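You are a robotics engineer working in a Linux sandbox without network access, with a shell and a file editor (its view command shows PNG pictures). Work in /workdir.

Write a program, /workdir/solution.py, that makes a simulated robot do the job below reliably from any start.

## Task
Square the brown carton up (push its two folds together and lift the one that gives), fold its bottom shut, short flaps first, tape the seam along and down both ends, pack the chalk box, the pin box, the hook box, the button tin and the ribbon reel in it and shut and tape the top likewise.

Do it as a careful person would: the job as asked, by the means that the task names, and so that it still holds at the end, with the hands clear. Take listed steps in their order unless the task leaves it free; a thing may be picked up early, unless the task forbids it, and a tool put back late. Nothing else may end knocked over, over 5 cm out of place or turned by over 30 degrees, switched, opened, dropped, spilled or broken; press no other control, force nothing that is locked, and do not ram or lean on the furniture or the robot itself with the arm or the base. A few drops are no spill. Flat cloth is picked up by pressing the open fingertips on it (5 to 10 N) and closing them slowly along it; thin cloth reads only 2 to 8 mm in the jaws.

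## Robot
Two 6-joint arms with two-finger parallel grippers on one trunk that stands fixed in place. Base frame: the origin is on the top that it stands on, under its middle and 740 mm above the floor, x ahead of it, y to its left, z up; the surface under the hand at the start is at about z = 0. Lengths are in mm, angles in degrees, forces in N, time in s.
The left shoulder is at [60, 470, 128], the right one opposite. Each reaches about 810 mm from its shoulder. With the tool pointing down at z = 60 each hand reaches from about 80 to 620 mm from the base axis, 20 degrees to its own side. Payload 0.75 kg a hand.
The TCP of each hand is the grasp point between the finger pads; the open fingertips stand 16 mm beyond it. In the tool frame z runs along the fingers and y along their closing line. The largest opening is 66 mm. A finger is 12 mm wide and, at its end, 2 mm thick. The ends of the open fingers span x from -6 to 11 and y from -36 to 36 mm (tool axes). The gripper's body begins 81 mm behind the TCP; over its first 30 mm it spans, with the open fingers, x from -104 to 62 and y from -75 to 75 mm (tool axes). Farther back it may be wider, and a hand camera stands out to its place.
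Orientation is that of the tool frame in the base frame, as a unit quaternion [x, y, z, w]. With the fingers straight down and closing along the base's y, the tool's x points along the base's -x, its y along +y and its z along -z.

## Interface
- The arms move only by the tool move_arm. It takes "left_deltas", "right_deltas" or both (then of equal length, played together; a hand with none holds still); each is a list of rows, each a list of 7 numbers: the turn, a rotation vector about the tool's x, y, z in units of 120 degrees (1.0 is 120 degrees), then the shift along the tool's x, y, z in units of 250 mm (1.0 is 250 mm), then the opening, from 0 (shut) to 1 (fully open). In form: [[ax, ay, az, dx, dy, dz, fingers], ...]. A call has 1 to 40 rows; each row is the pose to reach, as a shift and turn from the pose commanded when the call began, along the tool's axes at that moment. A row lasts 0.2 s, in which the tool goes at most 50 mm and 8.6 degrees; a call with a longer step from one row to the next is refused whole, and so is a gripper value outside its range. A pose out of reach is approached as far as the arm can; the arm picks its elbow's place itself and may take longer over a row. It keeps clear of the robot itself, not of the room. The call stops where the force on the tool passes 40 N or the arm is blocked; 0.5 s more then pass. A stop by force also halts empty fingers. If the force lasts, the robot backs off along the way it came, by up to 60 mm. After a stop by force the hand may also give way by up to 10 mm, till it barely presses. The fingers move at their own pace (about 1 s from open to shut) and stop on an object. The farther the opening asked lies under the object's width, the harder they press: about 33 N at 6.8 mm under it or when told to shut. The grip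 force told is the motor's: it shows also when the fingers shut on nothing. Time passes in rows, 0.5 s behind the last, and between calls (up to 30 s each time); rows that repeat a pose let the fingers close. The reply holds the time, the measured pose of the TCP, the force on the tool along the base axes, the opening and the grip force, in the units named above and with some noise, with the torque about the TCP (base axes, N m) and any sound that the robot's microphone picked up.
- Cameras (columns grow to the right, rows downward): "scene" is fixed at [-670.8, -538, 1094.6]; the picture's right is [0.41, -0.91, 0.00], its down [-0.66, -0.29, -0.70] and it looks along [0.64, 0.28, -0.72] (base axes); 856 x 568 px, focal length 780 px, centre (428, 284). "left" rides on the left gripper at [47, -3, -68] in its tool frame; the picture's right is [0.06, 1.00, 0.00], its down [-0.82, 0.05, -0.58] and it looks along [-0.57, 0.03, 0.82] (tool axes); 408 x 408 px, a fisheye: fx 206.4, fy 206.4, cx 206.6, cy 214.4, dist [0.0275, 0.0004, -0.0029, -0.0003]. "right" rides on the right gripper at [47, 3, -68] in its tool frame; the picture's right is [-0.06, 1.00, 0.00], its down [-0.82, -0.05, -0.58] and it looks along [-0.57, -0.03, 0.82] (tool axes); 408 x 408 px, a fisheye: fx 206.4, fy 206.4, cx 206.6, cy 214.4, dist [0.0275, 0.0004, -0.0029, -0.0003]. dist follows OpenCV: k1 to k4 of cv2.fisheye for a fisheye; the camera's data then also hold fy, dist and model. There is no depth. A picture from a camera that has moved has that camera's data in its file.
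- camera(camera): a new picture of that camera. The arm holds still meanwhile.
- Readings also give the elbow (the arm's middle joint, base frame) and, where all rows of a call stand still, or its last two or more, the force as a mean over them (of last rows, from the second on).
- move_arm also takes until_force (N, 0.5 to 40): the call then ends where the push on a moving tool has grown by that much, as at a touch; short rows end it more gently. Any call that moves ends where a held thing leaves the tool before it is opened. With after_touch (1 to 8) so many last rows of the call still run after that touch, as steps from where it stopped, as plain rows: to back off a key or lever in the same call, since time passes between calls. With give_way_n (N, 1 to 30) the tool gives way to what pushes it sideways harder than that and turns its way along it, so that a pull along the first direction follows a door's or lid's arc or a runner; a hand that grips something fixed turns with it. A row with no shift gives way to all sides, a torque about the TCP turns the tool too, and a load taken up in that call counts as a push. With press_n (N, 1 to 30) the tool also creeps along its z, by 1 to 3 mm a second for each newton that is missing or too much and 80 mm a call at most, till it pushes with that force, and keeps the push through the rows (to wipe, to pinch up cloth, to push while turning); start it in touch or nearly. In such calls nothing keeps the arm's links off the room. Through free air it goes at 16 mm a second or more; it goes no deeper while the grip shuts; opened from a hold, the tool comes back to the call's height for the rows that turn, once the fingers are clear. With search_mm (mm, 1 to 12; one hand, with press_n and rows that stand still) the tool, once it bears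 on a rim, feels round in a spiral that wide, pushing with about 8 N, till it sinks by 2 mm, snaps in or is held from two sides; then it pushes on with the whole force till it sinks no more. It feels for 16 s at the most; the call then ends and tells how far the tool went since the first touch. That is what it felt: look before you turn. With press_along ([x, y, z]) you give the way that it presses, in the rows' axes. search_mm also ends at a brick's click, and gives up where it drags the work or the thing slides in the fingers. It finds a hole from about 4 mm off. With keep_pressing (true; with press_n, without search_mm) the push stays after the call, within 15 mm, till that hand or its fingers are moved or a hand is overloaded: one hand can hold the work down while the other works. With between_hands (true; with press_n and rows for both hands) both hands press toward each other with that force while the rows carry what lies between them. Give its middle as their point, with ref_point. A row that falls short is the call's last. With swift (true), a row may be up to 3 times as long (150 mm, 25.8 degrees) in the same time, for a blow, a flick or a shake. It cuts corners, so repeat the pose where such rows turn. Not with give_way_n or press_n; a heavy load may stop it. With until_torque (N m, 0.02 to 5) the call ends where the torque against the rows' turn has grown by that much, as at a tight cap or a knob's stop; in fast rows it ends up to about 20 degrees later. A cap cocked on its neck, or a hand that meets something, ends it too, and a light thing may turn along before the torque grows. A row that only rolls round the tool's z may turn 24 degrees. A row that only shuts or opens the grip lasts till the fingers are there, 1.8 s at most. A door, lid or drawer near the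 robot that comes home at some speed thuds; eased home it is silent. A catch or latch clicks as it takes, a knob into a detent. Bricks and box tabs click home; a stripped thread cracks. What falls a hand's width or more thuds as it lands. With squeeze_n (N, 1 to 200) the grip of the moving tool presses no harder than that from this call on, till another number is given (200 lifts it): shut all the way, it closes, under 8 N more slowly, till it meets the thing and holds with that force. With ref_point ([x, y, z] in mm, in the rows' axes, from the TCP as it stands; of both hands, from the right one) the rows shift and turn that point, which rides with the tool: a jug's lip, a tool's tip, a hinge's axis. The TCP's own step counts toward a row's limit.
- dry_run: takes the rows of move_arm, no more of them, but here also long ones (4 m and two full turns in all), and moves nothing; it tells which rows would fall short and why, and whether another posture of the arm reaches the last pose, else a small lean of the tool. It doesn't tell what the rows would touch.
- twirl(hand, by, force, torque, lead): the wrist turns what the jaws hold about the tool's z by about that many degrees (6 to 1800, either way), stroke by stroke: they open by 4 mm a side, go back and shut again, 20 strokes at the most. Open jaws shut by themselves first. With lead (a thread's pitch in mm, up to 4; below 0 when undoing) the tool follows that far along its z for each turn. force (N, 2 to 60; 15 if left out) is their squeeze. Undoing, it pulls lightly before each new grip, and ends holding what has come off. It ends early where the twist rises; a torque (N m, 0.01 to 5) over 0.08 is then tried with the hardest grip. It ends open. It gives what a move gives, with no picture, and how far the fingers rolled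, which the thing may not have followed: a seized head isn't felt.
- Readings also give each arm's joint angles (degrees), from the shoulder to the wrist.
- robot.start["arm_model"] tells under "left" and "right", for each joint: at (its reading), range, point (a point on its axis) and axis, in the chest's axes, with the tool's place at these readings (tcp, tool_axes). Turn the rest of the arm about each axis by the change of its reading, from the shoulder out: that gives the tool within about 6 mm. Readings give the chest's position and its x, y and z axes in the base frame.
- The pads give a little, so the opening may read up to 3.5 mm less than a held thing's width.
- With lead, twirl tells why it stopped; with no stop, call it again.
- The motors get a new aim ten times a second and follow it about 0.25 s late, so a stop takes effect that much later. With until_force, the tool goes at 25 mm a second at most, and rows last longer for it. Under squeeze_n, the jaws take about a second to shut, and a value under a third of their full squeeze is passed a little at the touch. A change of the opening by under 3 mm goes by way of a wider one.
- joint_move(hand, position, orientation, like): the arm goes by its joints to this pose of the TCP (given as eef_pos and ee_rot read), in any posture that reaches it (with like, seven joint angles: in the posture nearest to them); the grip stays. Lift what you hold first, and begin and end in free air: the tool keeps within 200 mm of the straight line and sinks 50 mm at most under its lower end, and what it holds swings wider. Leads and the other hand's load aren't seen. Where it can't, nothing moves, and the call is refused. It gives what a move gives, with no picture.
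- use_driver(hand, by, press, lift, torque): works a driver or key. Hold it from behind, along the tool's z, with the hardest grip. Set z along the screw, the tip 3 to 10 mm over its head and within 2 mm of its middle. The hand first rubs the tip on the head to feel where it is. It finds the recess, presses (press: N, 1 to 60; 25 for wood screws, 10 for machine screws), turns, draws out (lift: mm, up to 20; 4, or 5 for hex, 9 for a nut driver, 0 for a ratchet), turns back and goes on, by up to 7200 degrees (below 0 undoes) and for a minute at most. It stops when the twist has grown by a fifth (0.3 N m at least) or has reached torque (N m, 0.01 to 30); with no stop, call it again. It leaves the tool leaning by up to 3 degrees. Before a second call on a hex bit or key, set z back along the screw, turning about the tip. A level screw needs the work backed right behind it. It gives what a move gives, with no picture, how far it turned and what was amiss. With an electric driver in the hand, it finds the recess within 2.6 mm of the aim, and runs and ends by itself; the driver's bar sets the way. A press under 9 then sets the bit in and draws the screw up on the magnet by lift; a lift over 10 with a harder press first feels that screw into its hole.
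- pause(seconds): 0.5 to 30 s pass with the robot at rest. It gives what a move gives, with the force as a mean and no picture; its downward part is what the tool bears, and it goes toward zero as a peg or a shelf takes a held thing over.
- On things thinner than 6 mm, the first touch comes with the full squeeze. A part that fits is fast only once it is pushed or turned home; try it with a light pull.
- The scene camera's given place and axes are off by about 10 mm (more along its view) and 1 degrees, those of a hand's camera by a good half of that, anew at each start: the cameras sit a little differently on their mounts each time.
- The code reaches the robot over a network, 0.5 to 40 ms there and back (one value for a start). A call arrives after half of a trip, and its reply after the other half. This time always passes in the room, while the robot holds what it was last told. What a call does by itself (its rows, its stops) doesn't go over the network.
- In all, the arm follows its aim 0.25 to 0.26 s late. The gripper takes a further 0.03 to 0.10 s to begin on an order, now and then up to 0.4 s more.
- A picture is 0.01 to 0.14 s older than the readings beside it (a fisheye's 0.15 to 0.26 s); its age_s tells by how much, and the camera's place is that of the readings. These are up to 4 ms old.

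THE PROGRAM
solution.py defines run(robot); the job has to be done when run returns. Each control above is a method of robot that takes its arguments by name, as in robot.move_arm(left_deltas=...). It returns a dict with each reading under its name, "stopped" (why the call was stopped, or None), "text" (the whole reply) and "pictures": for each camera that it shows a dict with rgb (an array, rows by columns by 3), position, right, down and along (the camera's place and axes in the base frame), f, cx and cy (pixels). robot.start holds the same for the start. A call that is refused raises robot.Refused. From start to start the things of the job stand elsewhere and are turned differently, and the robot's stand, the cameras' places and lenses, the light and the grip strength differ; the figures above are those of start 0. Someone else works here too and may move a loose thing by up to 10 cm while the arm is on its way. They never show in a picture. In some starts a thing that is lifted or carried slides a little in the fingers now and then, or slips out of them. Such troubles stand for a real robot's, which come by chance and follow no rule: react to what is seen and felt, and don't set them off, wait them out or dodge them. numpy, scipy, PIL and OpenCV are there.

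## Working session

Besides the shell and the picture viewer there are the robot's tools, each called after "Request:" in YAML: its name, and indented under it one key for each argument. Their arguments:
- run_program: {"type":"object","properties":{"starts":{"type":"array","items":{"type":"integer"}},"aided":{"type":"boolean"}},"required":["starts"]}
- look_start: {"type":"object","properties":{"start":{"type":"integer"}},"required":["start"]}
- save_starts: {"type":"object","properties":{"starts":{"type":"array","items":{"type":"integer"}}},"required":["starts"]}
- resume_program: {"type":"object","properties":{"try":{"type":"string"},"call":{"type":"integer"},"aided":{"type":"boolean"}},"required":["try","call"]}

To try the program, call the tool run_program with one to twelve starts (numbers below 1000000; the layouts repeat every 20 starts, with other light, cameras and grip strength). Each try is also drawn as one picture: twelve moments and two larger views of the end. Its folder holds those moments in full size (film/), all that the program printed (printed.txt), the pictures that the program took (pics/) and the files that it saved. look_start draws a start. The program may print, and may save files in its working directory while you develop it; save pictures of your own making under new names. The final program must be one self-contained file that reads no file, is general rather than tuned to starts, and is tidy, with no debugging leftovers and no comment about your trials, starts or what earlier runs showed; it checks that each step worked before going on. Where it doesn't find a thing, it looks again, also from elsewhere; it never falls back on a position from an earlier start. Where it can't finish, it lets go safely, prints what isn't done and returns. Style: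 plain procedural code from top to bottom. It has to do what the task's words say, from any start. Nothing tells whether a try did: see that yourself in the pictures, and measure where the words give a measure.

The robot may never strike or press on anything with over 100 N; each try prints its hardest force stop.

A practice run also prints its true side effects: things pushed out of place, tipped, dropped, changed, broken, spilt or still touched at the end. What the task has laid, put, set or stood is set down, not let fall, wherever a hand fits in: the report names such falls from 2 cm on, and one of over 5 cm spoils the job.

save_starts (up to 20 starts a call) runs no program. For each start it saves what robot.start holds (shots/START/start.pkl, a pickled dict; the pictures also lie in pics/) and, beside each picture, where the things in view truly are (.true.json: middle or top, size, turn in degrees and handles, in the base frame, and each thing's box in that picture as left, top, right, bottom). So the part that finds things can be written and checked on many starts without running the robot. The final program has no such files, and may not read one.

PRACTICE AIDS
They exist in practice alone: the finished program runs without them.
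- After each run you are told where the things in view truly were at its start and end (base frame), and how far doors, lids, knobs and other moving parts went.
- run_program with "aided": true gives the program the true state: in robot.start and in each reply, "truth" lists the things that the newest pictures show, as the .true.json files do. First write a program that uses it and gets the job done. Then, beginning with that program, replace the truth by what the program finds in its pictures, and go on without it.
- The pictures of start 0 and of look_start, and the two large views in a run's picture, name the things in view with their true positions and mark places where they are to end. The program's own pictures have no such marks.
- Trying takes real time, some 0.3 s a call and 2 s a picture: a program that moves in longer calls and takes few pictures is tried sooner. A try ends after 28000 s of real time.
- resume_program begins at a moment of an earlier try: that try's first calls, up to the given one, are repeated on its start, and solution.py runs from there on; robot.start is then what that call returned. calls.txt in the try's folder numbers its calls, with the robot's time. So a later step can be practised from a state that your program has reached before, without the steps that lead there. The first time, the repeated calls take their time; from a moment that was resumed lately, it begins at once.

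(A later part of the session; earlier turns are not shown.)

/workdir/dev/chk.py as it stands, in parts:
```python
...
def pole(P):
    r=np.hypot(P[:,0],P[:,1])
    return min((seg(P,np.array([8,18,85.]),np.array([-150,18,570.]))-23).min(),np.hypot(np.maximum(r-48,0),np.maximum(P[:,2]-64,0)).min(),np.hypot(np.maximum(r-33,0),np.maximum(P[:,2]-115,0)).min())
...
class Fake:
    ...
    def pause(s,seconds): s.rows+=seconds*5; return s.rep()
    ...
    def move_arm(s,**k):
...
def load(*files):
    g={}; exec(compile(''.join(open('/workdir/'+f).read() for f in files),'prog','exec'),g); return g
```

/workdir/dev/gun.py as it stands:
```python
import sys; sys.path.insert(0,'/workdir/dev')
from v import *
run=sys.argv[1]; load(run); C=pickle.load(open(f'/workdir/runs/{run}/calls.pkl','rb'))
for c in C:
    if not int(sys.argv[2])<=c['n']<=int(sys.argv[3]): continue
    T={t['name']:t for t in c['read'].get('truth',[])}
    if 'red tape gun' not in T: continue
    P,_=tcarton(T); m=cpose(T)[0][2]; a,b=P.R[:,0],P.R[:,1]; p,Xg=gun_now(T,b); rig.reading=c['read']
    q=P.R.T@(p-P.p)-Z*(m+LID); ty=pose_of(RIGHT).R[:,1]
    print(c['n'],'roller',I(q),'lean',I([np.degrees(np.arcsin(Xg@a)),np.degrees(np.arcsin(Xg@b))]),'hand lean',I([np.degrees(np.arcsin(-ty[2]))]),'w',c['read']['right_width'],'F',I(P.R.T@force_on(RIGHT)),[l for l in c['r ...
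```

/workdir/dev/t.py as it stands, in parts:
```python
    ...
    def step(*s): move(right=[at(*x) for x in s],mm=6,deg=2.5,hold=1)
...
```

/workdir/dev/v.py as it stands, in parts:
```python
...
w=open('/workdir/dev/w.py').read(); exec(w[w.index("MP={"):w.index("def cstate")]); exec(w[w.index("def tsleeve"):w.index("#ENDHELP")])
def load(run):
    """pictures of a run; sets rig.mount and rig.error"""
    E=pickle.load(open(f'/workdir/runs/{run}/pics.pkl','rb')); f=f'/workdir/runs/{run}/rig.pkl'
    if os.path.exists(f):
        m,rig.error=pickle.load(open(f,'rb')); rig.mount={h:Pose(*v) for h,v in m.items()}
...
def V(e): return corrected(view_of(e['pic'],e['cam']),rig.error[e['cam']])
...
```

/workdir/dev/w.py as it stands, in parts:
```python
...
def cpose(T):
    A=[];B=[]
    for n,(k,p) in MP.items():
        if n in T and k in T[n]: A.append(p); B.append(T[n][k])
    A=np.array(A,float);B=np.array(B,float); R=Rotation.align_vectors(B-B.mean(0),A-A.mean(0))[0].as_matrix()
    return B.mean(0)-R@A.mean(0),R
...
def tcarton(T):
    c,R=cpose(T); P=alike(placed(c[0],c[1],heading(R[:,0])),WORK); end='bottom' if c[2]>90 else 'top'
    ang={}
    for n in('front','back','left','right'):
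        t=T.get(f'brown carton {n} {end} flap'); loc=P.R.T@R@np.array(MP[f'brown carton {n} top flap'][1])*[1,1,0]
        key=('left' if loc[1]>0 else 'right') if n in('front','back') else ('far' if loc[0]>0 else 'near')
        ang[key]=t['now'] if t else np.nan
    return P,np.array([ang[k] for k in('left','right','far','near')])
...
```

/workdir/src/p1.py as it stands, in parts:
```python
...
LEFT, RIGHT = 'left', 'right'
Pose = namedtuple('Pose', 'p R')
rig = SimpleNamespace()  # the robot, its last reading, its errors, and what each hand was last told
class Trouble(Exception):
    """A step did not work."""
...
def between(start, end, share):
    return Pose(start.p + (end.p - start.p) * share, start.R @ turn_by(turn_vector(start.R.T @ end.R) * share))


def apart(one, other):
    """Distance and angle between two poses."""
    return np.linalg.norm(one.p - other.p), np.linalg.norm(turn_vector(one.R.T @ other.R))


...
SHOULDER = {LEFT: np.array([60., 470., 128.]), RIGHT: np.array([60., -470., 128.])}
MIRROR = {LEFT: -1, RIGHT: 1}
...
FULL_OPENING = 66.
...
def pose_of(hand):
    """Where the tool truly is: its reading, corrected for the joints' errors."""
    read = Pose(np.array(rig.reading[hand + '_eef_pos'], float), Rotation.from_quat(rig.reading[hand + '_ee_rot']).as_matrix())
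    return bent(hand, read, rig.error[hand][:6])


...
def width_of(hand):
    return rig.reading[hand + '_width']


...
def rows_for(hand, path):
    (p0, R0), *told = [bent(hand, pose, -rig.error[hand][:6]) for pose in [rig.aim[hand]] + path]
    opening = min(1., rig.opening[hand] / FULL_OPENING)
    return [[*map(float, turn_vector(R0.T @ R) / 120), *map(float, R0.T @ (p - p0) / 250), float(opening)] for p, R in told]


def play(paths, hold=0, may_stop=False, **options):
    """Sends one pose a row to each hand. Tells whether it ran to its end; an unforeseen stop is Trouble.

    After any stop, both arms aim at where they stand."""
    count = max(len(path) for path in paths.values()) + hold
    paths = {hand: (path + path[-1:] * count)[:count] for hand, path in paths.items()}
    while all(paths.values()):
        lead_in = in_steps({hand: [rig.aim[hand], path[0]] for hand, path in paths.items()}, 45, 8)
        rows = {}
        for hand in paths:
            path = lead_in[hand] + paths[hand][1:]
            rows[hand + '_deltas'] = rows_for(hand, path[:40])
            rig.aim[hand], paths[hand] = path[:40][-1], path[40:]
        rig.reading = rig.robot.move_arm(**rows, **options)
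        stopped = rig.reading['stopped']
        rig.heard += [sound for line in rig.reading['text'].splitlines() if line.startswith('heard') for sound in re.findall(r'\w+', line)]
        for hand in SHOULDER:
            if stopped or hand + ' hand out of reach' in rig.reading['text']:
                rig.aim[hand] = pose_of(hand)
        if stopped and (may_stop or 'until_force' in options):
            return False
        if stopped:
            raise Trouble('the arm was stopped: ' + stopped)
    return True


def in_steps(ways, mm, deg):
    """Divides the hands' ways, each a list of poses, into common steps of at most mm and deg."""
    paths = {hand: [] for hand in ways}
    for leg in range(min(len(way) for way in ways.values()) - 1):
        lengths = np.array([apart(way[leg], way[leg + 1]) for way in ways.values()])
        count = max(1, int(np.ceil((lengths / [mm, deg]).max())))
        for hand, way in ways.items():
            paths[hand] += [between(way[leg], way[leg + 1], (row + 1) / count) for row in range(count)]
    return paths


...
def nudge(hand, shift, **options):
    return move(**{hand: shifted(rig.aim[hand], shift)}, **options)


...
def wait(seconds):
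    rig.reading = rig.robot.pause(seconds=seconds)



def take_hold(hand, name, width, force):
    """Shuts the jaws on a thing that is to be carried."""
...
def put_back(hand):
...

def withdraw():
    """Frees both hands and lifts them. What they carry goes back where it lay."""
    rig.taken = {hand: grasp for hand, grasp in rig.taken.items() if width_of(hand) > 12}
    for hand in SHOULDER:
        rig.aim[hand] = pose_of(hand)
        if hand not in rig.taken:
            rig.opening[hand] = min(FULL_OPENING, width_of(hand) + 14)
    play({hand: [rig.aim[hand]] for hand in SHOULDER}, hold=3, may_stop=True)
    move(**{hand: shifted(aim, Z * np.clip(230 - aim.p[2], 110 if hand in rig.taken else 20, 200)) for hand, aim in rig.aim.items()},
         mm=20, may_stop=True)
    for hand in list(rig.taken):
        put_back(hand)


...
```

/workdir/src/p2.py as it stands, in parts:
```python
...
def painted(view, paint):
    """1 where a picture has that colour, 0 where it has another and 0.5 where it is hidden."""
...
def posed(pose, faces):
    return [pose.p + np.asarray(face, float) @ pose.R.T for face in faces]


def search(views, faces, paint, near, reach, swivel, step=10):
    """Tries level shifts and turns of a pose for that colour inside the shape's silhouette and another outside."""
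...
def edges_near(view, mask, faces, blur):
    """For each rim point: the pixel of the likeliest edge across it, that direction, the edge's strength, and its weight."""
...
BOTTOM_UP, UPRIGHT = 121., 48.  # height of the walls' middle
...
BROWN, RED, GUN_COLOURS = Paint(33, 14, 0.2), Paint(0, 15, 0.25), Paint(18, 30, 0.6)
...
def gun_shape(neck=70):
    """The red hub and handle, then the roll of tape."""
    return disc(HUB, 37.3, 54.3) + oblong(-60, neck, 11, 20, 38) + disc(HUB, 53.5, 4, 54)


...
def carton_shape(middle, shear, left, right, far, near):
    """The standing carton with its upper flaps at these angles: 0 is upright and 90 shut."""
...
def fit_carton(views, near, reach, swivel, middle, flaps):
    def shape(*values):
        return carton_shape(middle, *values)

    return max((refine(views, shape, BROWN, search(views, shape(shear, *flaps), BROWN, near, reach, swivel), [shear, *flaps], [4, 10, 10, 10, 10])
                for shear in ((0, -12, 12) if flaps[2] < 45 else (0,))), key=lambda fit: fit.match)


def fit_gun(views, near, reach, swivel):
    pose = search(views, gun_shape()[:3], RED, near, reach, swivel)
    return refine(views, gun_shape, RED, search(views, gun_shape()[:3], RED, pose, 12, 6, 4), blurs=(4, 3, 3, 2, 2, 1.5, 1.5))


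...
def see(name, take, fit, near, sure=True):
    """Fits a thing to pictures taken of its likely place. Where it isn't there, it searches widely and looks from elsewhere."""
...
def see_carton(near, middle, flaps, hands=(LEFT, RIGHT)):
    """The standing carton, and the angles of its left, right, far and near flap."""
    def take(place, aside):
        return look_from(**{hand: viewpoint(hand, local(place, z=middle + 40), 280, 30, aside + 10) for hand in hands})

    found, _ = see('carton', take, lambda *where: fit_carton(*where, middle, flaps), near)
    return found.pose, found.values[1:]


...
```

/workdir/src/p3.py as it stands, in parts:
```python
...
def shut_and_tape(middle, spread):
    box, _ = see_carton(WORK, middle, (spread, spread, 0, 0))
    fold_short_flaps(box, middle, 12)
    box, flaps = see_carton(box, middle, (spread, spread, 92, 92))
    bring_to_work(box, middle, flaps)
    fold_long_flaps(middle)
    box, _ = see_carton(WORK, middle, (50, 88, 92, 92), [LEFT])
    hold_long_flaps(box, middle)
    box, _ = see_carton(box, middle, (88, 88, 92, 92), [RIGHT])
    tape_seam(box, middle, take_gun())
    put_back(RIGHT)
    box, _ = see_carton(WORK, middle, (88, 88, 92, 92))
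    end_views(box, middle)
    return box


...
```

```bash
cd /workdir; export OMP_NUM_THREADS=1; for r in 062_start38 065_start38; do grep -n "tape_seam t" runs/$r/log.txt | grep -v ">>" | cut -d: -f2 | cut -d' ' -f1 | tr '\n' ' '; echo; done; python3 dev/gun.py 062_start38 228 250 | cut -c1-130;  grep " tape_seam t" runs/062_start38/log.txt | cut -c1-95; grep -n "def tape_seam" -A45 dev/src_v4/p3.py | head -80; grep -n "FAR_HALF =" -A3 dev/src_v4/p3.py
```

```text
236 237 238 239 240 242 243 244 245 246 247 249 250 252 253 255 256 257 258 259 260 261 262 263 264 265 
537 538 539 540 543 544 545 546 547 
229 roller -51.7 -567.8 -216.8 lean  77.0   8.0 hand lean   0.4 w 58.0 F   0.2  -0.4   0.8 []
230 roller -51.7 -567.8 -216.8 lean  77.0   8.0 hand lean   0.8 w 58.0 F   0.1   2.0   0.0 []
231 roller -51.7 -567.8 -216.8 lean  77.0   8.0 hand lean   0.1 w 58.0 F   0.9  -0.0   1.5 []
232 roller -51.7 -567.8 -216.8 lean  77.0   8.0 hand lean   0.3 w 58.0 F  -0.3  -1.1  -0.2 []
233 roller -52.0 -567.8 -216.8 lean  76.5   8.7 hand lean   0.1 w 21.8 F   0.9  -0.6   0.8 []
234 roller -52.7 -566.3 -75.1 lean  75.9   8.9 hand lean   1.0 w 21.8 F   0.3   1.2  -6.3 []
236 roller -57.3 -567.4  42.4 lean  75.4   8.9 hand lean   1.1 w 21.8 F  -0.2   0.3  -5.3 []
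237 roller  -8.5 -290.2 112.5 lean  15.4 -10.1 hand lean  16.9 w 21.8 F   1.8   0.7  -1.4 []
238 roller   3.3 -227.5 139.0 lean  27.8  -0.5 hand lean  27.5 w 21.8 F   1.9  -0.5  -2.0 []
239 roller 150.1  -5.7 -62.6 lean  10.5  -0.9 hand lean  10.1 w 21.8 F  -4.6  -1.5  -6.4 []
240 roller 154.1   0.8 -50.4 lean  11.7   0.7 hand lean  10.8 w 21.8 F  -4.4  -2.4  -5.9 []
242 roller  20.2  11.5   9.2 lean  14.5   3.7 hand lean  13.7 w 21.8 F   3.7   0.5  14.1 ['heard: rip, rip, rip, rip']
243 roller  19.2  11.8   9.2 lean  14.5   3.7 hand lean  13.9 w 21.8 F   3.7   2.2  14.0 []
244 roller  19.1  12.3   8.9 lean  14.7   1.8 hand lean  13.7 w 21.8 F   3.2   1.1  13.3 []
245 roller  19.1  12.3   8.9 lean  14.7   1.8 hand lean  13.7 w 21.8 F   1.4   0.8  12.6 []
246 roller  18.4  14.1   7.9 lean  14.4   0.7 hand lean  13.7 w 21.8 F   1.6  -0.8  11.7 []
247 roller -93.7  10.1   9.9 lean  60.1  -0.3 hand lean  56.8 w 21.9 F  -1.0   0.9   1.6 ['heard: rip, rip, rip, rip, rip']
249 roller -104.1   8.1   8.8 lean  60.7  -0.3 hand lean  57.8 w 21.9 F   3.3  -2.6  -1.2 ['heard: rip']
250 roller -100.0  14.2   9.4 lean  63.8   0.7 hand lean  60.5 w 22.0 F  -1.2  -0.1   5.7 []
236 tape_seam t406 r 139,-659,290 e -3,-1,-9 F 0,0,-5 w22 | c 204,-19,121 yaw 15 v 0,0,-100 bB=
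237 tape_seam t414 r 246,-270,467 e 8,-2,-7 F 2,1,-1 w22 | c 204,-19,121 yaw 15 v 0,0,-100 bB=9
238 tape_seam t415 r 210,-248,489 e 8,-1,-8 F 2,0,-2 w22 | c 204,-19,121 yaw 15 v 0,0,-100 bB=9
239 tape_seam t419 r 349,20,295 e 4,-3,-17 F -4,-3,-6 w22 | c 204,-19,121 yaw 15 v 0,0,-100 bB=
240 tape_seam t420 r 348,21,308 e 3,-1,-4 F -4,-3,-6 w22 | c 204,-19,121 yaw 15 v 0,0,-100 bB=9
242 tape_seam t429 r 209,-14,368 e 4,-1,25 F 4,1,14 w22 | c 204,-19,121 yaw 15 v 0,0,-100 bB=90
243 tape_seam t430 r 209,-14,367 e 4,-1,25 F 3,3,14 w22 | c 204,-19,121 yaw 15 v 0,0,-100 bB=90
244 tape_seam t434 l 174,44,200 e 1,-1,1 F 1,-1,1 w30 | c 206,-25,121 yaw 15 v 0,0,-100 bB=90 f
245 tape_seam t435 l 173,45,197 e 0,0,-2 F 1,-1,0 w30 | c 206,-25,121 yaw 15 v 0,0,-100 bB=90 f
246 tape_seam t437 l 174,40,185 e 1,-5,23 F -1,3,19 w30 | c 207,-30,121 yaw 15 v 0,0,-100 bB=90
247 tape_seam t445 r -25,-76,302 e 1,-1,2 F -1,1,2 w22 | c 207,-30,121 yaw 15 v 0,0,-100 bB=90 
249 tape_seam t448 r -36,-82,300 e 4,-2,-2 F 4,-2,-1 w22 | c 207,-30,121 yaw 15 v 0,0,-100 bB=9
250 tape_seam t450 r -39,-80,292 e 1,0,10 F -1,0,6 w22 | c 207,-31,121 yaw 15 v 0,0,-100 bB=90 
252 tape_seam t453 r -48,-85,296 e 0,-4,-6 F 2,-2,-5 w22 | c 207,-31,121 yaw 15 v 0,0,-100 bB=9
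253 tape_seam t455 r -46,-84,280 e 1,-3,-2 F -1,-1,-3 w22 | c 207,-31,121 yaw 15 v 0,0,-100 bB=
255 tape_seam t459 r -24,-74,252 e -15,-3,0 F -5,-1,-1 w23 | c 207,-31,121 yaw 15 v 0,0,-100 bB
256 tape_seam t461 r -18,-71,253 e -21,-3,-10 F -8,-1,-3 w23 | c 207,-31,121 yaw 15 v 0,0,-100 
257 tape_seam t462 r -10,-68,262 e -23,-3,-9 F -9,-2,-2 w23 | c 207,-31,121 yaw 15 v 0,0,-100 b
258 tape_seam t463 r -2,-65,271 e -25,-3,-7 F -10,-3,-2 w23 | c 208,-31,121 yaw 14 v 0,0,-100 b
259 tape_seam t464 r 7,-62,280 e -27,-2,-5 F -10,-2,0 w23 | c 208,-31,121 yaw 15 v 0,0,-100 bB=
260 tape_seam t465 r 18,-58,288 e -27,-2,-1 F -10,-2,2 w23 | c 208,-31,121 yaw 15 v 0,0,-100 bB
261 tape_seam t466 r 29,-55,296 e -28,-2,1 F -9,-3,1 w23 | c 208,-31,121 yaw 15 v 0,0,-100 bB=9
262 tape_seam t468 r 13,-79,288 e 1,2,-6 F -1,4,-4 w22 | c 208,-31,121 yaw 15 v 0,0,-100 bB=90 
263 tape_seam t470 r 29,-148,373 e -2,0,-11 F 0,1,-5 w22 | c 208,-31,121 yaw 15 v 0,0,-100 bB=9
264 tape_seam t472 l 253,87,240 e 0,2,-12 F -1,1,-1 w30 | c 205,-22,122 yaw 15 v 0,0,-100 bB=90
265 tape_seam t474 r 135,-283,398 e 4,-5,-6 F 0,0,-6 w22 | c 205,-22,122 yaw 15 v 0,0,-100 bB=9
>> 235-266 tape_seam t474 c 205,-22,122 yaw 15 v 0,0,-100 bB=90 fB=90 lB=91 lW=91 rB=92
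477:def tape_seam(box, middle):
478-    """Up the far end, along the seam and down the near end. Tells whether the tape was heard to come off on each."""
479-    a, b = box.R[:, 0], box.R[:, 1]
480-    lid, grip = shifted(box, Z * (middle + LID)), see_grip()
481-    trim = np.zeros(3)
482-
483-    def at(along, height, lean):
484-        aim = Pose(local(lid, along, 0, height) + lid.R @ trim, turn(b, -lean) @ np.column_stack([-Z, a, -b]))
485-        return chained(aim, inverse(Pose(local(grip, *ROLLER), grip.R)))
486-
487-    def roll(steps):
488-        rig.heard.clear()
489-        move(right=[at(*step) for step in steps], mm=6, deg=2.5, hold=1)
490-        return rig.heard.count('rip')
491-
492-    def roller():
493-        return (local(chained(pose_of(RIGHT), see_grip()), *ROLLER) - lid.p) @ lid.R
494-
495-    nudge(RIGHT, Z * 120)
496-    swing(right=shifted(at(60, 150, 30), -Y * 230))
497-    press_down(LEFT, 16)
498-    move(right=[at(150, 40, 28), at(156, -10, 22), at(148, -40, 16)], hold=2)
499-    grip = see_grip()
500-    trim += np.clip([148, 0, -40] - roller(), -20, 20) * [0, 0.6, 0.6]
501-    far_end = roll(UP_FAR_END[:5])
502-    trim[2] = 0
503-    seam = roll(UP_FAR_END[5:] + FAR_HALF)
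504-    back = b * cos(30) + a * sin(30)
505-    side_hold = tips_at(local(lid, -20, 58, 3), slanted(-back, 48, back))
506-    lifted = Pose(pose_of(LEFT).p + Z * 35, rig.aim[LEFT].R)
507-    rig.opening[LEFT] = 30
508-    move(left=[lifted, shifted(lifted, b * 90), shifted(side_hold, Z * 40), shifted(side_hold, Z * 15)])
509-    settle(LEFT)
510-    move(left=shifted(side_hold, -Z * 22), mm=8, hold=1)
511-    trim[1] -= np.clip(roller()[1] + 3, -15, 15) * 0.8
512-    seam += roll(NEAR_HALF)
513-    trim += np.clip([-140, -5, -22] - roller(), -15, 15) * [0, 0.8, 0.8]
514-    near_end = roll([(-124, -18, 58), (-110, -11, 58), (-98, -4, 58), (-88, 0, 58)])
515-    height = 0
516-    for _ in range(5):
517-        to_go = roller()[2] + 52
518-        if to_go < 5:
519-            break
520-        height -= min(to_go, 16)
521-        near_end += roll([(-88, height, 58)])
522-    for lean in range(54, 28, -4):
473:FAR_HALF = [(45, -12, 10), (0, -12, 10)]
474-NEAR_HALF = [(-40, -15, 20), (-80, -15, 36), (-100, -12, 50), (-112, -6, 57), (-128, 0, 58), (-144, 2, 58), (-140, -20, 58)]
475-
476-
```

```bash
cd /workdir; a=$(grep -m1 " take_gun t" runs/066_start119/log.txt | cut -d' ' -f1); grep -A22 "^$a " runs/066_start119/log.txt | cut -c1-100,150-330 | head -24; python3 - <<'E'
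import pickle
C=pickle.load(open('/workdir/runs/066_start119/calls.pkl','rb'))
for c in C:
    if 'take_gun' in c['label'] or 'tape_seam' in c['label']:
        T={t['name']:t for t in c['read'].get('truth',[])}
        g=T.get('red tape gun'); print(c['n'],c['read']['time_s'],c['read']['right_width'],g and (g['handles'],g['yaw'],g['centre']),c['read']['stopped'])
E
grep -h "held thing" -r runs/0[5-6]*/log.txt | cut -c1-250 | head
```

```text
256 take_gun t462 r 138,-717,153 e 4,4,-6 F 0,0,1 w66 | c 202,-20,121 yaw 16 v 0,0,-100 bB=90 fB=90 
257 take_gun dry every row is in reach
258 take_gun t464 r 140,-716,67 e 5,4,-2 F -1,0,1 w58 | c 202,-20,121 yaw 16 v 0,0,-100 bB=90 fB=90 
259 take_gun t465 r 135,-718,66 e 1,3,-3 F 0,0,0 w58 | c 202,-20,121 yaw 16 v 0,0,-100 bB=90 fB=90 l
260 take_gun t466 r 135,-723,28 e 0,-2,-1 F 0,0,1 w58 | c 202,-20,121 yaw 16 v 0,0,-100 bB=90 fB=90 
261 take_gun t467 r 136,-719,26 e 1,2,-3 F 0,-1,-1 w58 | c 202,-20,121 yaw 16 v 0,0,-100 bB=90 fB=90
262 take_gun t469 r 135,-718,26 e 0,2,-3 F 0,0,0 w22 | c 202,-20,121 yaw 16 v 0,0,-100 bB=90 fB=90 l
263 take_gun t472 r 134,-719,171 e -1,2,-8 F 0,0,-6 w22 | c 202,-20,121 yaw 16 v 0,0,-100 bB=90 fB=9
264 take_gun/see_grip cam right c 202,-20,121 yaw 16 v 0,0,-100 bB=90 fB=90 lB=92 lW=92
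>>   264 grip m0.78 val 2,2 roller 140,33,120 err -1,-3,-1 roller err -2,-5,1
265 take_gun t474 r 137,-720,288 e 2,0,-11 F 0,-1,-2 w0 | c 202,-20,121 yaw 16 v 0,0,-100 bB=90 fB=9
266 tape_seam t475 r 138,-720,290 e -101,-449,-183 F 0,0,0 w0 | c 202,-20,122 yaw 16 v 0,0,-100 bB=8hand): the held thing left the tool; 
>> e "solution.py", line 1376, in tape_seam
    swing(right=entry)
    ~~~~~^^^^^^^^^^^^^
  File "solution.py", line 289, in swing
    return play(paths, **options)
  File "solution.py", line 248, in play
    raise Trouble('the arm was stopped: ' + stopped)
<run_path>.Trouble: the arm was stopped: stopped in row 1 (right hand): the held thing left the tool

254 455.3 66.1 None None
256 462.5 66.1 ([[86.0, -730.0, 29.0]], 11.0, [175.0, -695.0, 29.0]) None
258 463.9 58.2 ([[86.0, -730.0, 29.0]], 11.0, [175.0, -695.0, 29.0]) None
259 464.9 58.2 ([[86.0, -730.0, 29.0]], 11.0, [175.0, -695.0, 29.0]) None
260 466.1 58.2 ([[86.0, -730.0, 29.0]], 11.0, [175.0, -695.0, 29.0]) None
261 467.0 58.2 ([[86.0, -730.0, 29.0]], 11.0, [175.0, -695.0, 29.0]) None
262 469.2 21.8 ([[86.0, -726.0, 29.0]], 10.0, [175.0, -693.0, 29.0]) None
263 471.8 22.1 ([[86.0, -727.0, 177.0]], 11.0, [174.0, -691.0, 172.0]) None
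265 474.2 0.1 ([[97.0, -795.0, 29.0]], 19.0, [180.0, -749.0, 30.0]) None
266 475.0 0.1 ([[98.0, -796.0, 29.0]], 19.0, [180.0, -749.0, 29.0]) stopped in row 1 (right hand): the held thing left the tool; the commanded pose is now the measured one
12  t19 r 258,-11,207 e 0,0,-23 F 1,2,2 w0 | in 117,-301,79 yaw -89.0 lW=2 STOP stopped in row 7 (right hand): the held thing left the tool; 
<run_path>.Trouble: the arm was stopped: stopped in row 7 (right hand): the held thing left the tool; the commanded pose is now the measured one
266 tape_seam t475 r 138,-720,290 e -101,-449,-183 F 0,0,0 w0 | c 202,-20,122 yaw 16 v 0,0,-100 bB=88 fB=89 lB=92 lW=92 STOP stopped in row 1 (right hand): the held thing left the tool; 
<run_path>.Trouble: the arm was stopped: stopped in row 1 (right hand): the held thing left the tool; the commanded pose is now the measured one
```

```bash
cd /workdir; for s in 100 102 107 109 111 113 114 116 118 119; do echo "$s: drags $(grep -c 'see tape gun' runs/066_start$s/log.txt)"; grep -h "see carton" runs/066_start$s/log.txt | grep "val [-0-9]*,"| sed 's/>> *//; s/see carton //' | cut -c1-90; done; grep -h "see carton" runs/065_start38/log.txt | sed 's/>> *//; s/see carton //'
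```

```text
100: drags 0
194 err 4,-1,3 m0.64 pics 2 val 7,-2,1,1,-1 true -4 -1 -2 0 0
206 err 4,-1,2 m0.68 pics 2 val 7,-31,-35,0,-1 true -4 -35 -37 0 0
234 err 3,1,1 m0.67 pics 2 val 4,-29,-37,93,90 true -3 -35 -37 93 93
266 err 3,-6,-1 m0.88 pics 1 val -2,58,85,92,92 true 1 52 90 90 90
274 err 4,2,-1 m0.78 pics 1 val -1,90,89,92,93 true 0 90 89 91 91
102: drags 3
156 err 6,0,3 m0.76 pics 2 val 8,-12,-2,2,-1 true -8 -12 -4 0 0
168 err 7,3,3 m0.72 pics 2 val 7,-34,-33,2,-2 true -6 -37 -33 0 0
196 err 5,3,1 m0.74 pics 2 val 3,-34,-32,96,96 true -3 -37 -33 97 98
228 err 4,0,-1 m0.84 pics 1 val -3,59,84,92,87 true 2 52 90 92 91
236 err 7,4,-1 m0.72 pics 1 val -1,90,88,93,92 true 0 90 89 92 91
107: drags 0
147 err 1,-3,1 m0.77 pics 2 val 4,1,1,0,0 true -3 1 -1 -0 0
159 err 0,0,1 m0.76 pics 2 val 6,-33,-34,0,0 true -5 -37 -34 -0 0
187 err 0,0,1 m0.77 pics 2 val 3,-33,-34,94,95 true -3 -37 -34 97 97
219 err 0,-4,-1 m0.85 pics 1 val -2,57,83,92,92 true 2 52 90 91 91
227 err 1,0,-1 m0.85 pics 1 val -1,89,88,92,92 true 0 90 90 91 92
109: drags 2
176 err 0,-1,6 m0.70 pics 2 val 12,-1,3,1,1 true -12 0 -2 0 0 BAD
188 err -1,2,4 m0.71 pics 2 val 7,-32,-33,1,1 true -5 -34 -35 0 0
216 err -1,3,2 m0.71 pics 2 val 5,-31,-33,89,94 true -3 -34 -35 94 94
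249 err 1,0,0 m0.90 pics 1 val 0,57,84,92,92 true 1 52 90 92 90
257 err -2,6,0 m0.83 pics 1 val -1,90,91,93,92 true 0 90 89 93 94
111: drags 1
166 err 3,1,6 m0.66 pics 2 val 13,-2,0,1,-2 true -12 -0 -1 0 -0 BAD
178 err 3,4,3 m0.71 pics 2 val 5,-32,-38,1,-1 true -5 -36 -38 0 -0
206 err 2,4,2 m0.72 pics 2 val 3,-33,-38,91,92 true -3 -36 -38 95 95
238 err 2,-1,-1 m0.83 pics 1 val -3,60,83,92,85 true 2 52 90 91 91
246 err 4,4,0 m0.82 pics 1 val 0,89,87,93,92 true 0 90 89 91 91
113: drags 0
158 err 2,-1,5 m0.67 pics 2 val 12,0,2,1,1 true -12 0 -1 0 0 BAD
170 err 3,2,3 m0.71 pics 2 val 6,-26,-33,2,1 true -4 -35 -34 0 0
198 err 1,1,2 m0.70 pics 2 val 4,-32,-32,92,95 true -3 -34 -34 95 95
233 err 2,-2,0 m0.83 pics 1 val -1,60,86,92,92 true 0 52 90 91 91
241 err 0,5,-1 m0.64 pics 1 val 0,91,91,92,92 true 0 91 90 96 96
114: drags 0
162 err -4,-2,6 m0.73 pics 2 val 12,1,1,-2,0 true -12 1 -1 0 0 BAD
174 err -2,-4,1 m0.73 pics 2 val 4,-37,-24,0,-1 true -5 -37 -33 0 0
202 err -3,0,2 m0.72 pics 2 val 4,-34,-31,93,98 true -3 -36 -33 97 98
238 err -2,-2,-1 m0.88 pics 1 val -2,57,83,92,92 true 1 52 90 92 91
246 err -2,3,0 m0.83 pics 1 val 0,90,89,92,92 true 0 90 89 92 94
116: drags 0
163 err 3,-2,2 m0.73 pics 2 val 6,0,0,0,0 true -5 0 -1 0 0
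175 err 3,-1,3 m0.74 pics 2 val 7,-34,-34,0,0 true -6 -35 -35 0 0
203 err 2,0,1 m0.76 pics 2 val 4,-33,-36,93,95 true -3 -35 -35 94 94
235 err 2,-3,0 m0.81 pics 1 val -1,59,86,92,92 true 1 52 90 92 91
243 err 2,1,0 m0.67 pics 1 val -1,88,92,92,92 true 0 90 89 92 93
118: drags 1
159 err 0,-1,3 m0.80 pics 2 val 6,0,0,0,0 true -5 0 -2 0 0
171 err 0,-1,2 m0.76 pics 2 val 6,-35,-30,1,0 true -6 -35 -33 0 0
199 err -1,1,2 m0.77 pics 2 val 4,-33,-31,95,98 true -3 -35 -33 96 97
231 err 0,-2,0 m0.88 pics 1 val -1,59,84,92,92 true 0 52 90 92 91
239 err -1,2,1 m0.77 pics 1 val 0,90,91,92,92 true 0 90 89 92 93
119: drags 1
171 err 4,-3,5 m0.83 pics 2 val 12,0,0,0,0 true -12 -1 -1 0 0
183 err 4,-2,2 m0.80 pics 2 val 4,-35,-28,2,-1 true -4 -35 -30 0 0
211 err 3,-1,1 m0.79 pics 2 val 4,-34,-29,94,98 true -3 -35 -30 97 97
245 err 4,-2,-1 m0.89 pics 1 val -2,57,83,92,90 true 2 52 90 92 92
253 err 3,1,0 m0.80 pics 1 val -2,91,93,92,92 true 0 90 90 92 93
271 err 0,0,1 m0.68 pics 2 val -1,84,85,92,92 true 2 90 90 90 90
283 err -1,1,2 m0.82 pics 2 val 3,-1,3,0,1 true 2 -1 1 0 0
295 err 0,1,2 m0.78 pics 2 val 3,-56,-60,0,1 true 2 -58 -58 0 0
459 err 0,1,2 m0.79 pics 2 val 3,-45,-59,1,0 true 2 -45 -57 0 0
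487 err -1,0,1 m0.88 pics 2 val 2,-44,-58,95,93 true 2 -45 -57 91 91
517 err 0,0,1 m0.89 pics 1 val 2,53,91,90,92 true 2 47 90 91 91
525 err -1,1,2 m0.84 pics 1 val 2,91,86,92,92 true 2 90 90 91 91
```

```bash
cd /workdir; cat dev/v.py; cp -r src dev/src_v5
```

```text
"""offline helpers for perception"""
import sys,pickle,glob,cv2,numpy as np,time,os
sys.path.insert(0,'/workdir/dev')
import chk
g=chk.load('src/p1.py','src/p2.py','src/p3.py'); globals().update(g)
w=open('/workdir/dev/w.py').read(); exec(w[w.index("MP={"):w.index("def cstate")]); exec(w[w.index("def tsleeve"):w.index("#ENDHELP")])
def load(run):
    """pictures of a run; sets rig.mount and rig.error"""
    E=pickle.load(open(f'/workdir/runs/{run}/pics.pkl','rb')); f=f'/workdir/runs/{run}/rig.pkl'
    if os.path.exists(f):
        m,rig.error=pickle.load(open(f,'rb')); rig.mount={h:Pose(*v) for h,v in m.items()}
    else:
        rig.error={h:np.zeros(12) for h in SHOULDER}; rig.mount={}
        for e in E[:2]:
            h=e['cam']; rig.reading=e['read']; t=pose_of(h); c=camera_pose(e['pic']); rig.mount[h]=Pose(t.R.T@(c.p-t.p),t.R.T@c.R)
    return E
def V(e): return corrected(view_of(e['pic'],e['cam']),rig.error[e['cam']])
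def draw(e,view,faces,im=None,col=(0,255,0),k=2):
    if im is None: im=cv2.resize(e['pic']['rgb'][:,:,::-1],None,fx=k,fy=k,interpolation=cv2.INTER_CUBIC)
    if len(faces):
        p,a,vis,sil=rims_from(view.p,faces)
        for u,s in zip(project(view,p[vis]),sil[vis]): cv2.circle(im,tuple(((u+0.5)*k).astype(int)),1,col if s else (255,0,255),-1)
    return im
def sheet(ims,cols,out='/tmp/s.png',crop=None):
    if crop: ims=[i[crop[0]:crop[1],crop[2]:crop[3]] for i in ims]
    ims=ims+[ims[0]*0]*(-len(ims)%cols); cv2.imwrite(out,np.vstack([np.hstack(ims[i:i+cols]) for i in range(0,len(ims),cols)]))
def I(v): return ' '.join(f'{x:5.1f}' for x in v)
def runs(pat): return sorted(f.split('/')[-2] for f in glob.glob(f'/workdir/runs/{pat}/pics.pkl'))
```

```bash
cd /workdir; export OMP_NUM_THREADS=1; cat > /tmp/fs.py <<'E'
import sys; sys.path.insert(0,'/workdir/dev')
from v import *
def support(views,masks,faces,flap):
    own=80*flap+40+np.flatnonzero(np.arange(40)%4)
    found=[edges_near(v,m,faces,1.5) for v,m in zip(views,masks)]
    s=np.concatenate([f[2][own] for f in found]); w=np.concatenate([f[3][own] for f in found])
    return (w@s+0.25*8)/(w.sum()+8)
for run in sys.argv[1:]:
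    E=load(run); F=pickle.load(open(f'/workdir/runs/{run}/fits.pkl','rb'))
    for f in F:
        if 'see_carton' not in f['label'] or 'fit' not in f or f['fit'][2]<0.5: continue
        es=E[f['n1']-f['nv']:f['n1']]; views=[V(e) for e in es]; T={}
        for e in es: T.update(e['truth'])
        P,ang=tcarton(T); mid=BOTTOM_UP if cpose(T)[0][2]>90 else UPRIGHT
        pose=Pose(*f['fit'][0]); val=f['fit'][1]; masks=[painted(v,BROWN) for v in views]; out=''; t=time.time()
        for k in range(4):
            A=np.arange(-66,130,4.); S=[]
            for a in A:
                vv=val.copy(); vv[k+1]=a; S.append(support(views,masks,posed(pose,carton_shape(mid,*vv)),k))
            S=np.array(S); s0=support(views,masks,posed(pose,carton_shape(mid,*val)),k); far=np.abs(A-val[k+1])>14
            out+=f" | {ang[k]:4.0f} {s0:.2f} alt {A[far][S[far].argmax()]:4.0f} {S[far].max():.2f}"+'*'*int(S[far].max()>s0)
        print(run[-3:],es[0]['n'],len(views),out,f'{time.time()-t:.1f}s')
E
python3 /tmp/fs.py 065_start38 066_start100 066_start113 > /tmp/a.txt & python3 /tmp/fs.py 066_start102 066_start109 066_start116 > /tmp/b.txt; wait; cat /tmp/a.txt /tmp/b.txt
```

```text
t38 270 2  |   90 0.32 alt   46 0.34* |   90 0.29 alt  106 0.39* |   90 0.25 alt  110 0.25 |   90 0.22 alt  110 0.26* 6.6s
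t38 282 2  |   -1 0.46 alt   70 0.23 |    1 0.56 alt   18 0.30 |    0 0.67 alt   18 0.23 |    0 0.64 alt   18 0.21 5.6s
t38 294 2  |  -58 0.54 alt    2 0.26 |  -58 0.57 alt    2 0.27 |    0 0.69 alt   86 0.25 |    0 0.64 alt   86 0.23 6.4s
t38 458 2  |  -45 0.51 alt    2 0.33 |  -57 0.57 alt   -6 0.30 |    0 0.73 alt   86 0.31 |    0 0.63 alt   86 0.32 5.5s
t38 486 2  |  -45 0.53 alt   86 0.35 |  -57 0.59 alt   86 0.33 |   91 0.51 alt   14 0.31 |   91 0.46 alt   78 0.31 3.9s
t38 517 1  |   47 0.67 alt   70 0.38 |   90 0.42 alt  106 0.33 |   91 0.27 alt   14 0.33* |   91 0.25 alt  110 0.25 2.9s
t38 525 1  |   90 0.45 alt  106 0.31 |   90 0.45 alt  -46 0.28 |   91 0.25 alt   34 0.34* |   91 0.25 alt   10 0.44* 3.1s
100 193 2  |   -1 0.45 alt  106 0.29 |   -2 0.52 alt  114 0.38 |    0 0.61 alt   18 0.23 |    0 0.51 alt   18 0.20 3.4s
100 205 2  |  -35 0.50 alt  -46 0.33 |  -37 0.55 alt  -50 0.31 |    0 0.60 alt   22 0.25 |    0 0.61 alt   86 0.19 3.2s
100 233 2  |  -35 0.55 alt  -46 0.32 |  -37 0.54 alt   78 0.34 |   93 0.35 alt   18 0.29 |   93 0.41 alt   10 0.32 2.8s
100 266 1  |   52 0.62 alt   42 0.34 |   90 0.52 alt  102 0.34 |   90 0.25 alt   14 0.39* |   90 0.25 alt   30 0.29* 1.4s
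100 274 1  |   90 0.36 alt   46 0.32 |   89 0.38 alt  106 0.27 |   91 0.24 alt   34 0.32* |   91 0.24 alt    6 0.47* 2.2s
113 157 2  |    0 0.52 alt  110 0.30 |   -1 0.52 alt  110 0.33 |    0 0.59 alt   70 0.21 |    0 0.55 alt   22 0.22 5.2s
113 169 2  |  -35 0.42 alt  -42 0.39 |  -34 0.46 alt  -50 0.36 |    0 0.60 alt   22 0.27 |    0 0.58 alt   18 0.20 5.2s
113 197 2  |  -34 0.62 alt  -50 0.36 |  -34 0.49 alt  -50 0.34 |   95 0.50 alt  110 0.38 |   95 0.41 alt   18 0.31 4.9s
113 233 1  |   52 0.61 alt   42 0.34 |   90 0.47 alt   50 0.31 |   91 0.25 alt   14 0.40* |   91 0.25 alt   30 0.30* 2.6s
113 241 1  |   91 0.34 alt   50 0.30 |   90 0.37 alt  106 0.27 |   96 0.25 alt   38 0.25* |   96 0.25 alt    6 0.37* 2.5s
102 155 2  |  -12 0.54 alt    6 0.28 |   -4 0.50 alt  118 0.29 |    0 0.50 alt   18 0.21 |    0 0.63 alt  -22 0.22 7.3s
102 167 2  |  -37 0.57 alt   -2 0.28 |  -33 0.50 alt  -18 0.30 |    0 0.46 alt   18 0.25 |    0 0.69 alt   78 0.24 5.5s
102 195 2  |  -37 0.60 alt   82 0.32 |  -33 0.51 alt   82 0.37 |   97 0.47 alt   22 0.33 |   98 0.49 alt   82 0.31 6.3s
102 228 1  |   52 0.59 alt   42 0.33 |   90 0.49 alt  102 0.31 |   92 0.25 alt   14 0.51* |   91 0.34 alt   30 0.30 3.7s
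102 236 1  |   90 0.34 alt   46 0.33 |   89 0.37 alt  106 0.24 |   92 0.23 alt   38 0.26* |   91 0.25 alt    6 0.38* 2.5s
109 175 2  |    0 0.56 alt  110 0.31 |   -2 0.57 alt  114 0.39 |    0 0.54 alt   70 0.21 |    0 0.53 alt   22 0.24 4.3s
109 187 2  |  -34 0.56 alt  -50 0.30 |  -35 0.53 alt  -50 0.37 |    0 0.56 alt   18 0.28 |    0 0.61 alt   22 0.23 5.5s
109 215 2  |  -34 0.60 alt  -46 0.39 |  -35 0.64 alt   98 0.34 |   94 0.49 alt  106 0.44 |   94 0.50 alt   22 0.31 3.7s
109 249 1  |   52 0.63 alt   42 0.38 |   90 0.51 alt  102 0.33 |   92 0.25 alt   14 0.42* |   90 0.25 alt   22 0.32* 1.6s
109 257 1  |   90 0.37 alt   46 0.35 |   89 0.39 alt  106 0.28 |   93 0.23 alt   34 0.34* |   94 0.25 alt    6 0.36* 1.4s
116 162 2  |    0 0.56 alt  110 0.29 |   -1 0.51 alt  114 0.32 |    0 0.65 alt   22 0.20 |    0 0.59 alt   18 0.22 2.7s
116 174 2  |  -35 0.56 alt  -50 0.30 |  -35 0.53 alt  -50 0.40 |    0 0.65 alt   22 0.25 |    0 0.62 alt  106 0.22 3.7s
116 202 2  |  -35 0.61 alt  -50 0.35 |  -35 0.54 alt  -54 0.46 |   94 0.56 alt  110 0.31 |   94 0.45 alt   26 0.30 4.0s
116 235 1  |   52 0.65 alt   42 0.32 |   90 0.53 alt   50 0.34 |   92 0.25 alt   14 0.38* |   91 0.25 alt   30 0.31* 2.5s
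116 243 1  |   90 0.31 alt  114 0.29 |   89 0.35 alt  106 0.28 |   92 0.23 alt   38 0.26* |   93 0.23 alt    6 0.37* 2.8s
```

```bash
cd /workdir; export OMP_NUM_THREADS=1; python3 - <<'E'
import re
p=open('src/p1.py').read()
old=p[p.index('def play('):p.index('def in_steps(')]
new='''def play(paths, hold=0, may_stop=False, **options):
    """Sends one pose a row to each hand. Tells whether it ran to its end; an unforeseen stop is Trouble.

    After a stop both arms aim at where they stand. A row that is just out of reach ends a call, and the next one goes on."""
    count = max(len(path) for path in paths.values()) + hold
    paths = {hand: (path + path[-1:] * count)[:count] for hand, path in paths.items()}
    while all(paths.values()):
        lead_in = in_steps({hand: [rig.aim[hand], path[0]] for hand, path in paths.items()}, 45, 8)
        paths = {hand: lead_in[hand] + path[1:] for hand, path in paths.items()}
        rig.reading = rig.robot.move_arm(**{hand + '_deltas': rows_for(hand, path[:40]) for hand, path in paths.items()}, **options)
        stopped, text = rig.reading['stopped'], rig.reading['text']
        rig.heard += re.findall(r'\\w+', ' '.join(re.findall(r'^heard(.*)', text, re.MULTILINE)))
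        short = re.search(r'(\\w+) hand out of reach.*?row (\\d+).*?short by ([\\d.]+)', text)
        played = int(short[2]) if short else 40
        for hand, path in paths.items():
            rig.aim[hand], paths[hand] = path[:played][-1], path[played:]
        if stopped:
            rig.aim = {hand: pose_of(hand) for hand in SHOULDER}
        elif short:
            hand, gap = short[1], float(short[3])
            rig.aim[hand] = between(rig.aim[hand], pose_of(hand), gap / max(gap, apart(rig.aim[hand], pose_of(hand))[0], 1))
            stopped = 'a place is out of reach' if gap > 6 else None
        if stopped and (may_stop or 'until_force' in options):
            return False
        if stopped:
            raise Trouble(stopped)
    return True


'''
p=p.replace(old,new)
old=p[p.index('def withdraw('):]
new='''def withdraw(hands=(LEFT, RIGHT)):
    """Frees the hands and lifts them, away from the camera pole. What they carry goes back where it lay."""
    rig.taken = {hand: grasp for hand, grasp in rig.taken.items() if width_of(hand) > 12}
    for hand in hands:
        rig.aim[hand] = pose_of(hand)
        if hand not in rig.taken:
            rig.opening[hand] = min(FULL_OPENING, width_of(hand) + 14)
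    play({hand: [rig.aim[hand]] for hand in hands}, hold=3, may_stop=True)
    for hand in hands:
        nudge(hand, Z * np.clip(230 - rig.aim[hand].p[2], 110 if hand in rig.taken else 20, 200), mm=20, may_stop=True)
        nudge(hand, -Y * MIRROR[hand] * np.clip(200 - abs(rig.aim[hand].p[1]), 0, 100), mm=20, may_stop=True)
        if hand in rig.taken:
            put_back(hand)


def retried(step, *arguments, hands=(LEFT, RIGHT)):
    """Runs a step that begins with a look, and again after Trouble."""
    for _ in range(3):
        try:
            return step(*arguments)
        except Trouble as trouble:
            print(f'Trying again ({trouble}).')
            withdraw(hands)
    return step(*arguments)


'''
p=p.replace(old,new).replace("rig.robot.pause(seconds=seconds)\n\n\n\n","rig.robot.pause(seconds=seconds)\n\n\n")
open('src/p1.py','w').write(p)

p=open('src/p2.py').read()
p=p.replace('''def fit_gun(views, near, reach, swivel):
    pose = search(views, gun_shape()[:3], RED, near, reach, swivel)''','''def flap_angle(views, fit, middle, flap):
    """A flap's fitted angle, or quite another if its free rims clearly lie on edges only there."""
    masks, rims = [painted(view, BROWN) for view in views], 80 * flap + 40 + np.flatnonzero(np.arange(40) % 4)

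    def support(angle):
        faces = posed(fit.pose, carton_shape(middle, *np.where(np.arange(5) == flap + 1, angle, fit.values)))
        strength, weight = np.hstack([np.array(edges_near(view, mask, faces, 1.5)[2:])[:, rims] for view, mask in zip(views, masks)])
        return (strength @ weight + 2) / (weight.sum() + 8)

    fitted = fit.values[flap + 1]
    if support(fitted) > 0.43:
        return fitted
    other = max(range(-66, 130, 3), key=support)
    return other if support(other) > max(0.42, support(fitted) + 0.13) else fitted


def fit_gun(views, near, reach, swivel):
    pose = search(views, gun_shape()[:3], RED, near, reach, 2 * swivel)''')
p=p.replace('''    found, _ = see('carton', take, lambda *where: fit_carton(*where, middle, flaps), near)
    return found.pose, found.values[1:]''','''    found, views = see('carton', take, lambda *where: fit_carton(*where, middle, flaps), near)
    in_sight = 4 if flaps[1] < 45 else 2
    return found.pose, np.array([flap_angle(views, found, middle, flap) for flap in range(in_sight)] + list(flaps[in_sight:]))''')
open('src/p2.py','w').write(p)
E
cat > /tmp/fs.py <<'E'
import sys; sys.path.insert(0,'/workdir/dev')
from v import *
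for run in sys.argv[1:]:
    E=load(run); F=pickle.load(open(f'/workdir/runs/{run}/fits.pkl','rb'))
    for f in F:
        if 'see_carton' not in f['label'] or 'fit' not in f or f['fit'][2]<0.5: continue
        es=E[f['n1']-f['nv']:f['n1']]; views=[V(e) for e in es]; T={}
        for e in es: T.update(e['truth'])
        P,ang=tcarton(T); mid=BOTTOM_UP if cpose(T)[0][2]>90 else UPRIGHT
        if ang[0]>80: tests=[(88,88,92,92),(50,88,92,92)]
        elif ang[0]>30: tests=[(88,88,92,92)]
        elif ang[2]>60: tests=[(-30,-30,0,92)]
        elif ang[0]<-20: tests=[(-30,-30,92,0),(-30,-30,92,92)]
        else: tests=[(-30,-30,0,0)]
        for fl in tests:
            fit=fit_carton(views,Pose(*f['near']),40,18,mid,fl)
            r=[flap_angle(views,fit,mid,k) for k in range(4 if fl[1]<45 else 2)]
            print(run[-3:],es[0]['n'],'true',np.round(ang).astype(int),'expect',fl,f'm{fit.match:.2f}',np.round(fit.pose.p-P.p)[:2],'fit',np.round(fit.values[1:]).astype(int),'->',np.round(r).astype(int),'WRONG'*int(np.abs(r-ang[:len(r)]).max()>12))
E
python3 /tmp/fs.py 065_start38 066_start100 > /tmp/a.txt & python3 /tmp/fs.py 066_start102 066_start116 > /tmp/b.txt; wait; cat /tmp/a.txt /tmp/b.txt
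```

```text
t38 270 true [90 90 90 90] expect (88, 88, 92, 92) m0.68 [0. 0.] fit [84 85 92 92] -> [84 85] 
t38 270 true [90 90 90 90] expect (50, 88, 92, 92) m0.70 [-0.  1.] fit [73 86 90 88] -> [73 86] WRONG
t38 282 true [-1  1  0  0] expect (-30, -30, 0, 0) m0.71 [-1.  1.] fit [-22  -6   0   1] -> [0 3 0 1] 
t38 294 true [-58 -58   0   0] expect (-30, -30, 92, 0) m0.31 [ 6. -7.] fit [-22 -47  97  -3] -> [-22 -47  97  -3] WRONG
t38 294 true [-58 -58   0   0] expect (-30, -30, 92, 92) m0.17 [ -7. -17.] fit [-32 -45  92  95] -> [-32 -45  92  95] WRONG
t38 458 true [-45 -57   0   0] expect (-30, -30, 92, 0) m0.50 [ 1. -1.] fit [-25 -24  87   0] -> [-45 -57   0   0] 
t38 458 true [-45 -57   0   0] expect (-30, -30, 92, 92) m0.39 [-12.  -3.] fit [-24 -25  87  84] -> [-24 -57  87  84] WRONG
t38 486 true [-45 -57  91  91] expect (-30, -30, 0, 92) m0.68 [-1.  1.] fit [-43 -59   2  93] -> [-43 -59  90  93] 
t38 517 true [47 90 91 91] expect (88, 88, 92, 92) m0.87 [-0. -0.] fit [56 91 90 92] -> [56 91] 
t38 525 true [90 90 91 91] expect (88, 88, 92, 92) m0.84 [-1.  1.] fit [91 86 92 92] -> [91 86] 
t38 525 true [90 90 91 91] expect (50, 88, 92, 92) m0.72 [-1.  1.] fit [48 87 88 90] -> [93 87] 
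100 193 true [-1 -2  0  0] expect (-30, -30, 0, 0) m0.55 [ 4. -2.] fit [ -2 -29   1  -1] -> [-2  0  1 -1] 
100 205 true [-35 -37   0   0] expect (-30, -30, 92, 0) m0.57 [ 4. -0.] fit [-31 -36  87  -1] -> [-31 -36   0  -1] 
100 205 true [-35 -37   0   0] expect (-30, -30, 92, 92) m0.39 [-1.  1.] fit [-29 -37  84  76] -> [-29 -37  -3  76] WRONG
100 233 true [-35 -37  93  93] expect (-30, -30, 0, 92) m0.62 [3. 2.] fit [-29 -36  15  90] -> [-29 -36  15  90] WRONG
100 266 true [52 90 90 90] expect (88, 88, 92, 92) m0.89 [ 3. -6.] fit [59 85 92 92] -> [59 85] 
100 274 true [90 89 91 91] expect (88, 88, 92, 92) m0.78 [4. 2.] fit [90 89 92 93] -> [90 89] 
100 274 true [90 89 91 91] expect (50, 88, 92, 92) m0.63 [4. 2.] fit [47 89 84 86] -> [47 89] WRONG
102 155 true [-12  -4   0   0] expect (-30, -30, 0, 0) m0.70 [6. 1.] fit [-26  -4   2  -1] -> [-12  -4   2  -1] 
102 167 true [-37 -33   0   0] expect (-30, -30, 92, 0) m0.64 [6. 4.] fit [-34 -33  88  -2] -> [-34 -33   0  -2] 
102 167 true [-37 -33   0   0] expect (-30, -30, 92, 92) m0.44 [6. 4.] fit [-33 -33  89  86] -> [-33 -33   0   0] 
102 195 true [-37 -33  97  98] expect (-30, -30, 0, 92) m0.63 [5. 3.] fit [-33 -34   1  96] -> [-33 -34   1  96] WRONG
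102 228 true [52 90 92 91] expect (88, 88, 92, 92) m0.79 [ 4. -0.] fit [61 83 92 86] -> [61 83] 
102 236 true [90 89 92 91] expect (88, 88, 92, 92) m0.72 [7. 4.] fit [90 88 93 92] -> [90 88] 
102 236 true [90 89 92 91] expect (50, 88, 92, 92) m0.59 [7. 4.] fit [48 89 82 86] -> [48 89] WRONG
116 162 true [ 0 -1  0  0] expect (-30, -30, 0, 0) m0.61 [ 3. -2.] fit [-30 -15   0   0] -> [0 0 0 0] 
116 174 true [-35 -35   0   0] expect (-30, -30, 92, 0) m0.63 [ 3. -2.] fit [-35 -33  85   0] -> [-35 -33   0   0] 
116 174 true [-35 -35   0   0] expect (-30, -30, 92, 92) m0.45 [ 2. -3.] fit [-35 -32  86  89] -> [-35 -32   0   0] 
116 202 true [-35 -35  94  94] expect (-30, -30, 0, 92) m0.60 [2. 1.] fit [-32 -35  -4  96] -> [-32 -35  93  96] 
116 235 true [52 90 92 91] expect (88, 88, 92, 92) m0.82 [ 2. -3.] fit [61 86 92 92] -> [61 86] 
116 243 true [90 89 92 93] expect (88, 88, 92, 92) m0.67 [2. 1.] fit [88 92 92 92] -> [88 92] 
116 243 true [90 89 92 93] expect (50, 88, 92, 92) m0.58 [2. 1.] fit [48 92 83 89] -> [48 92] WRONG
```

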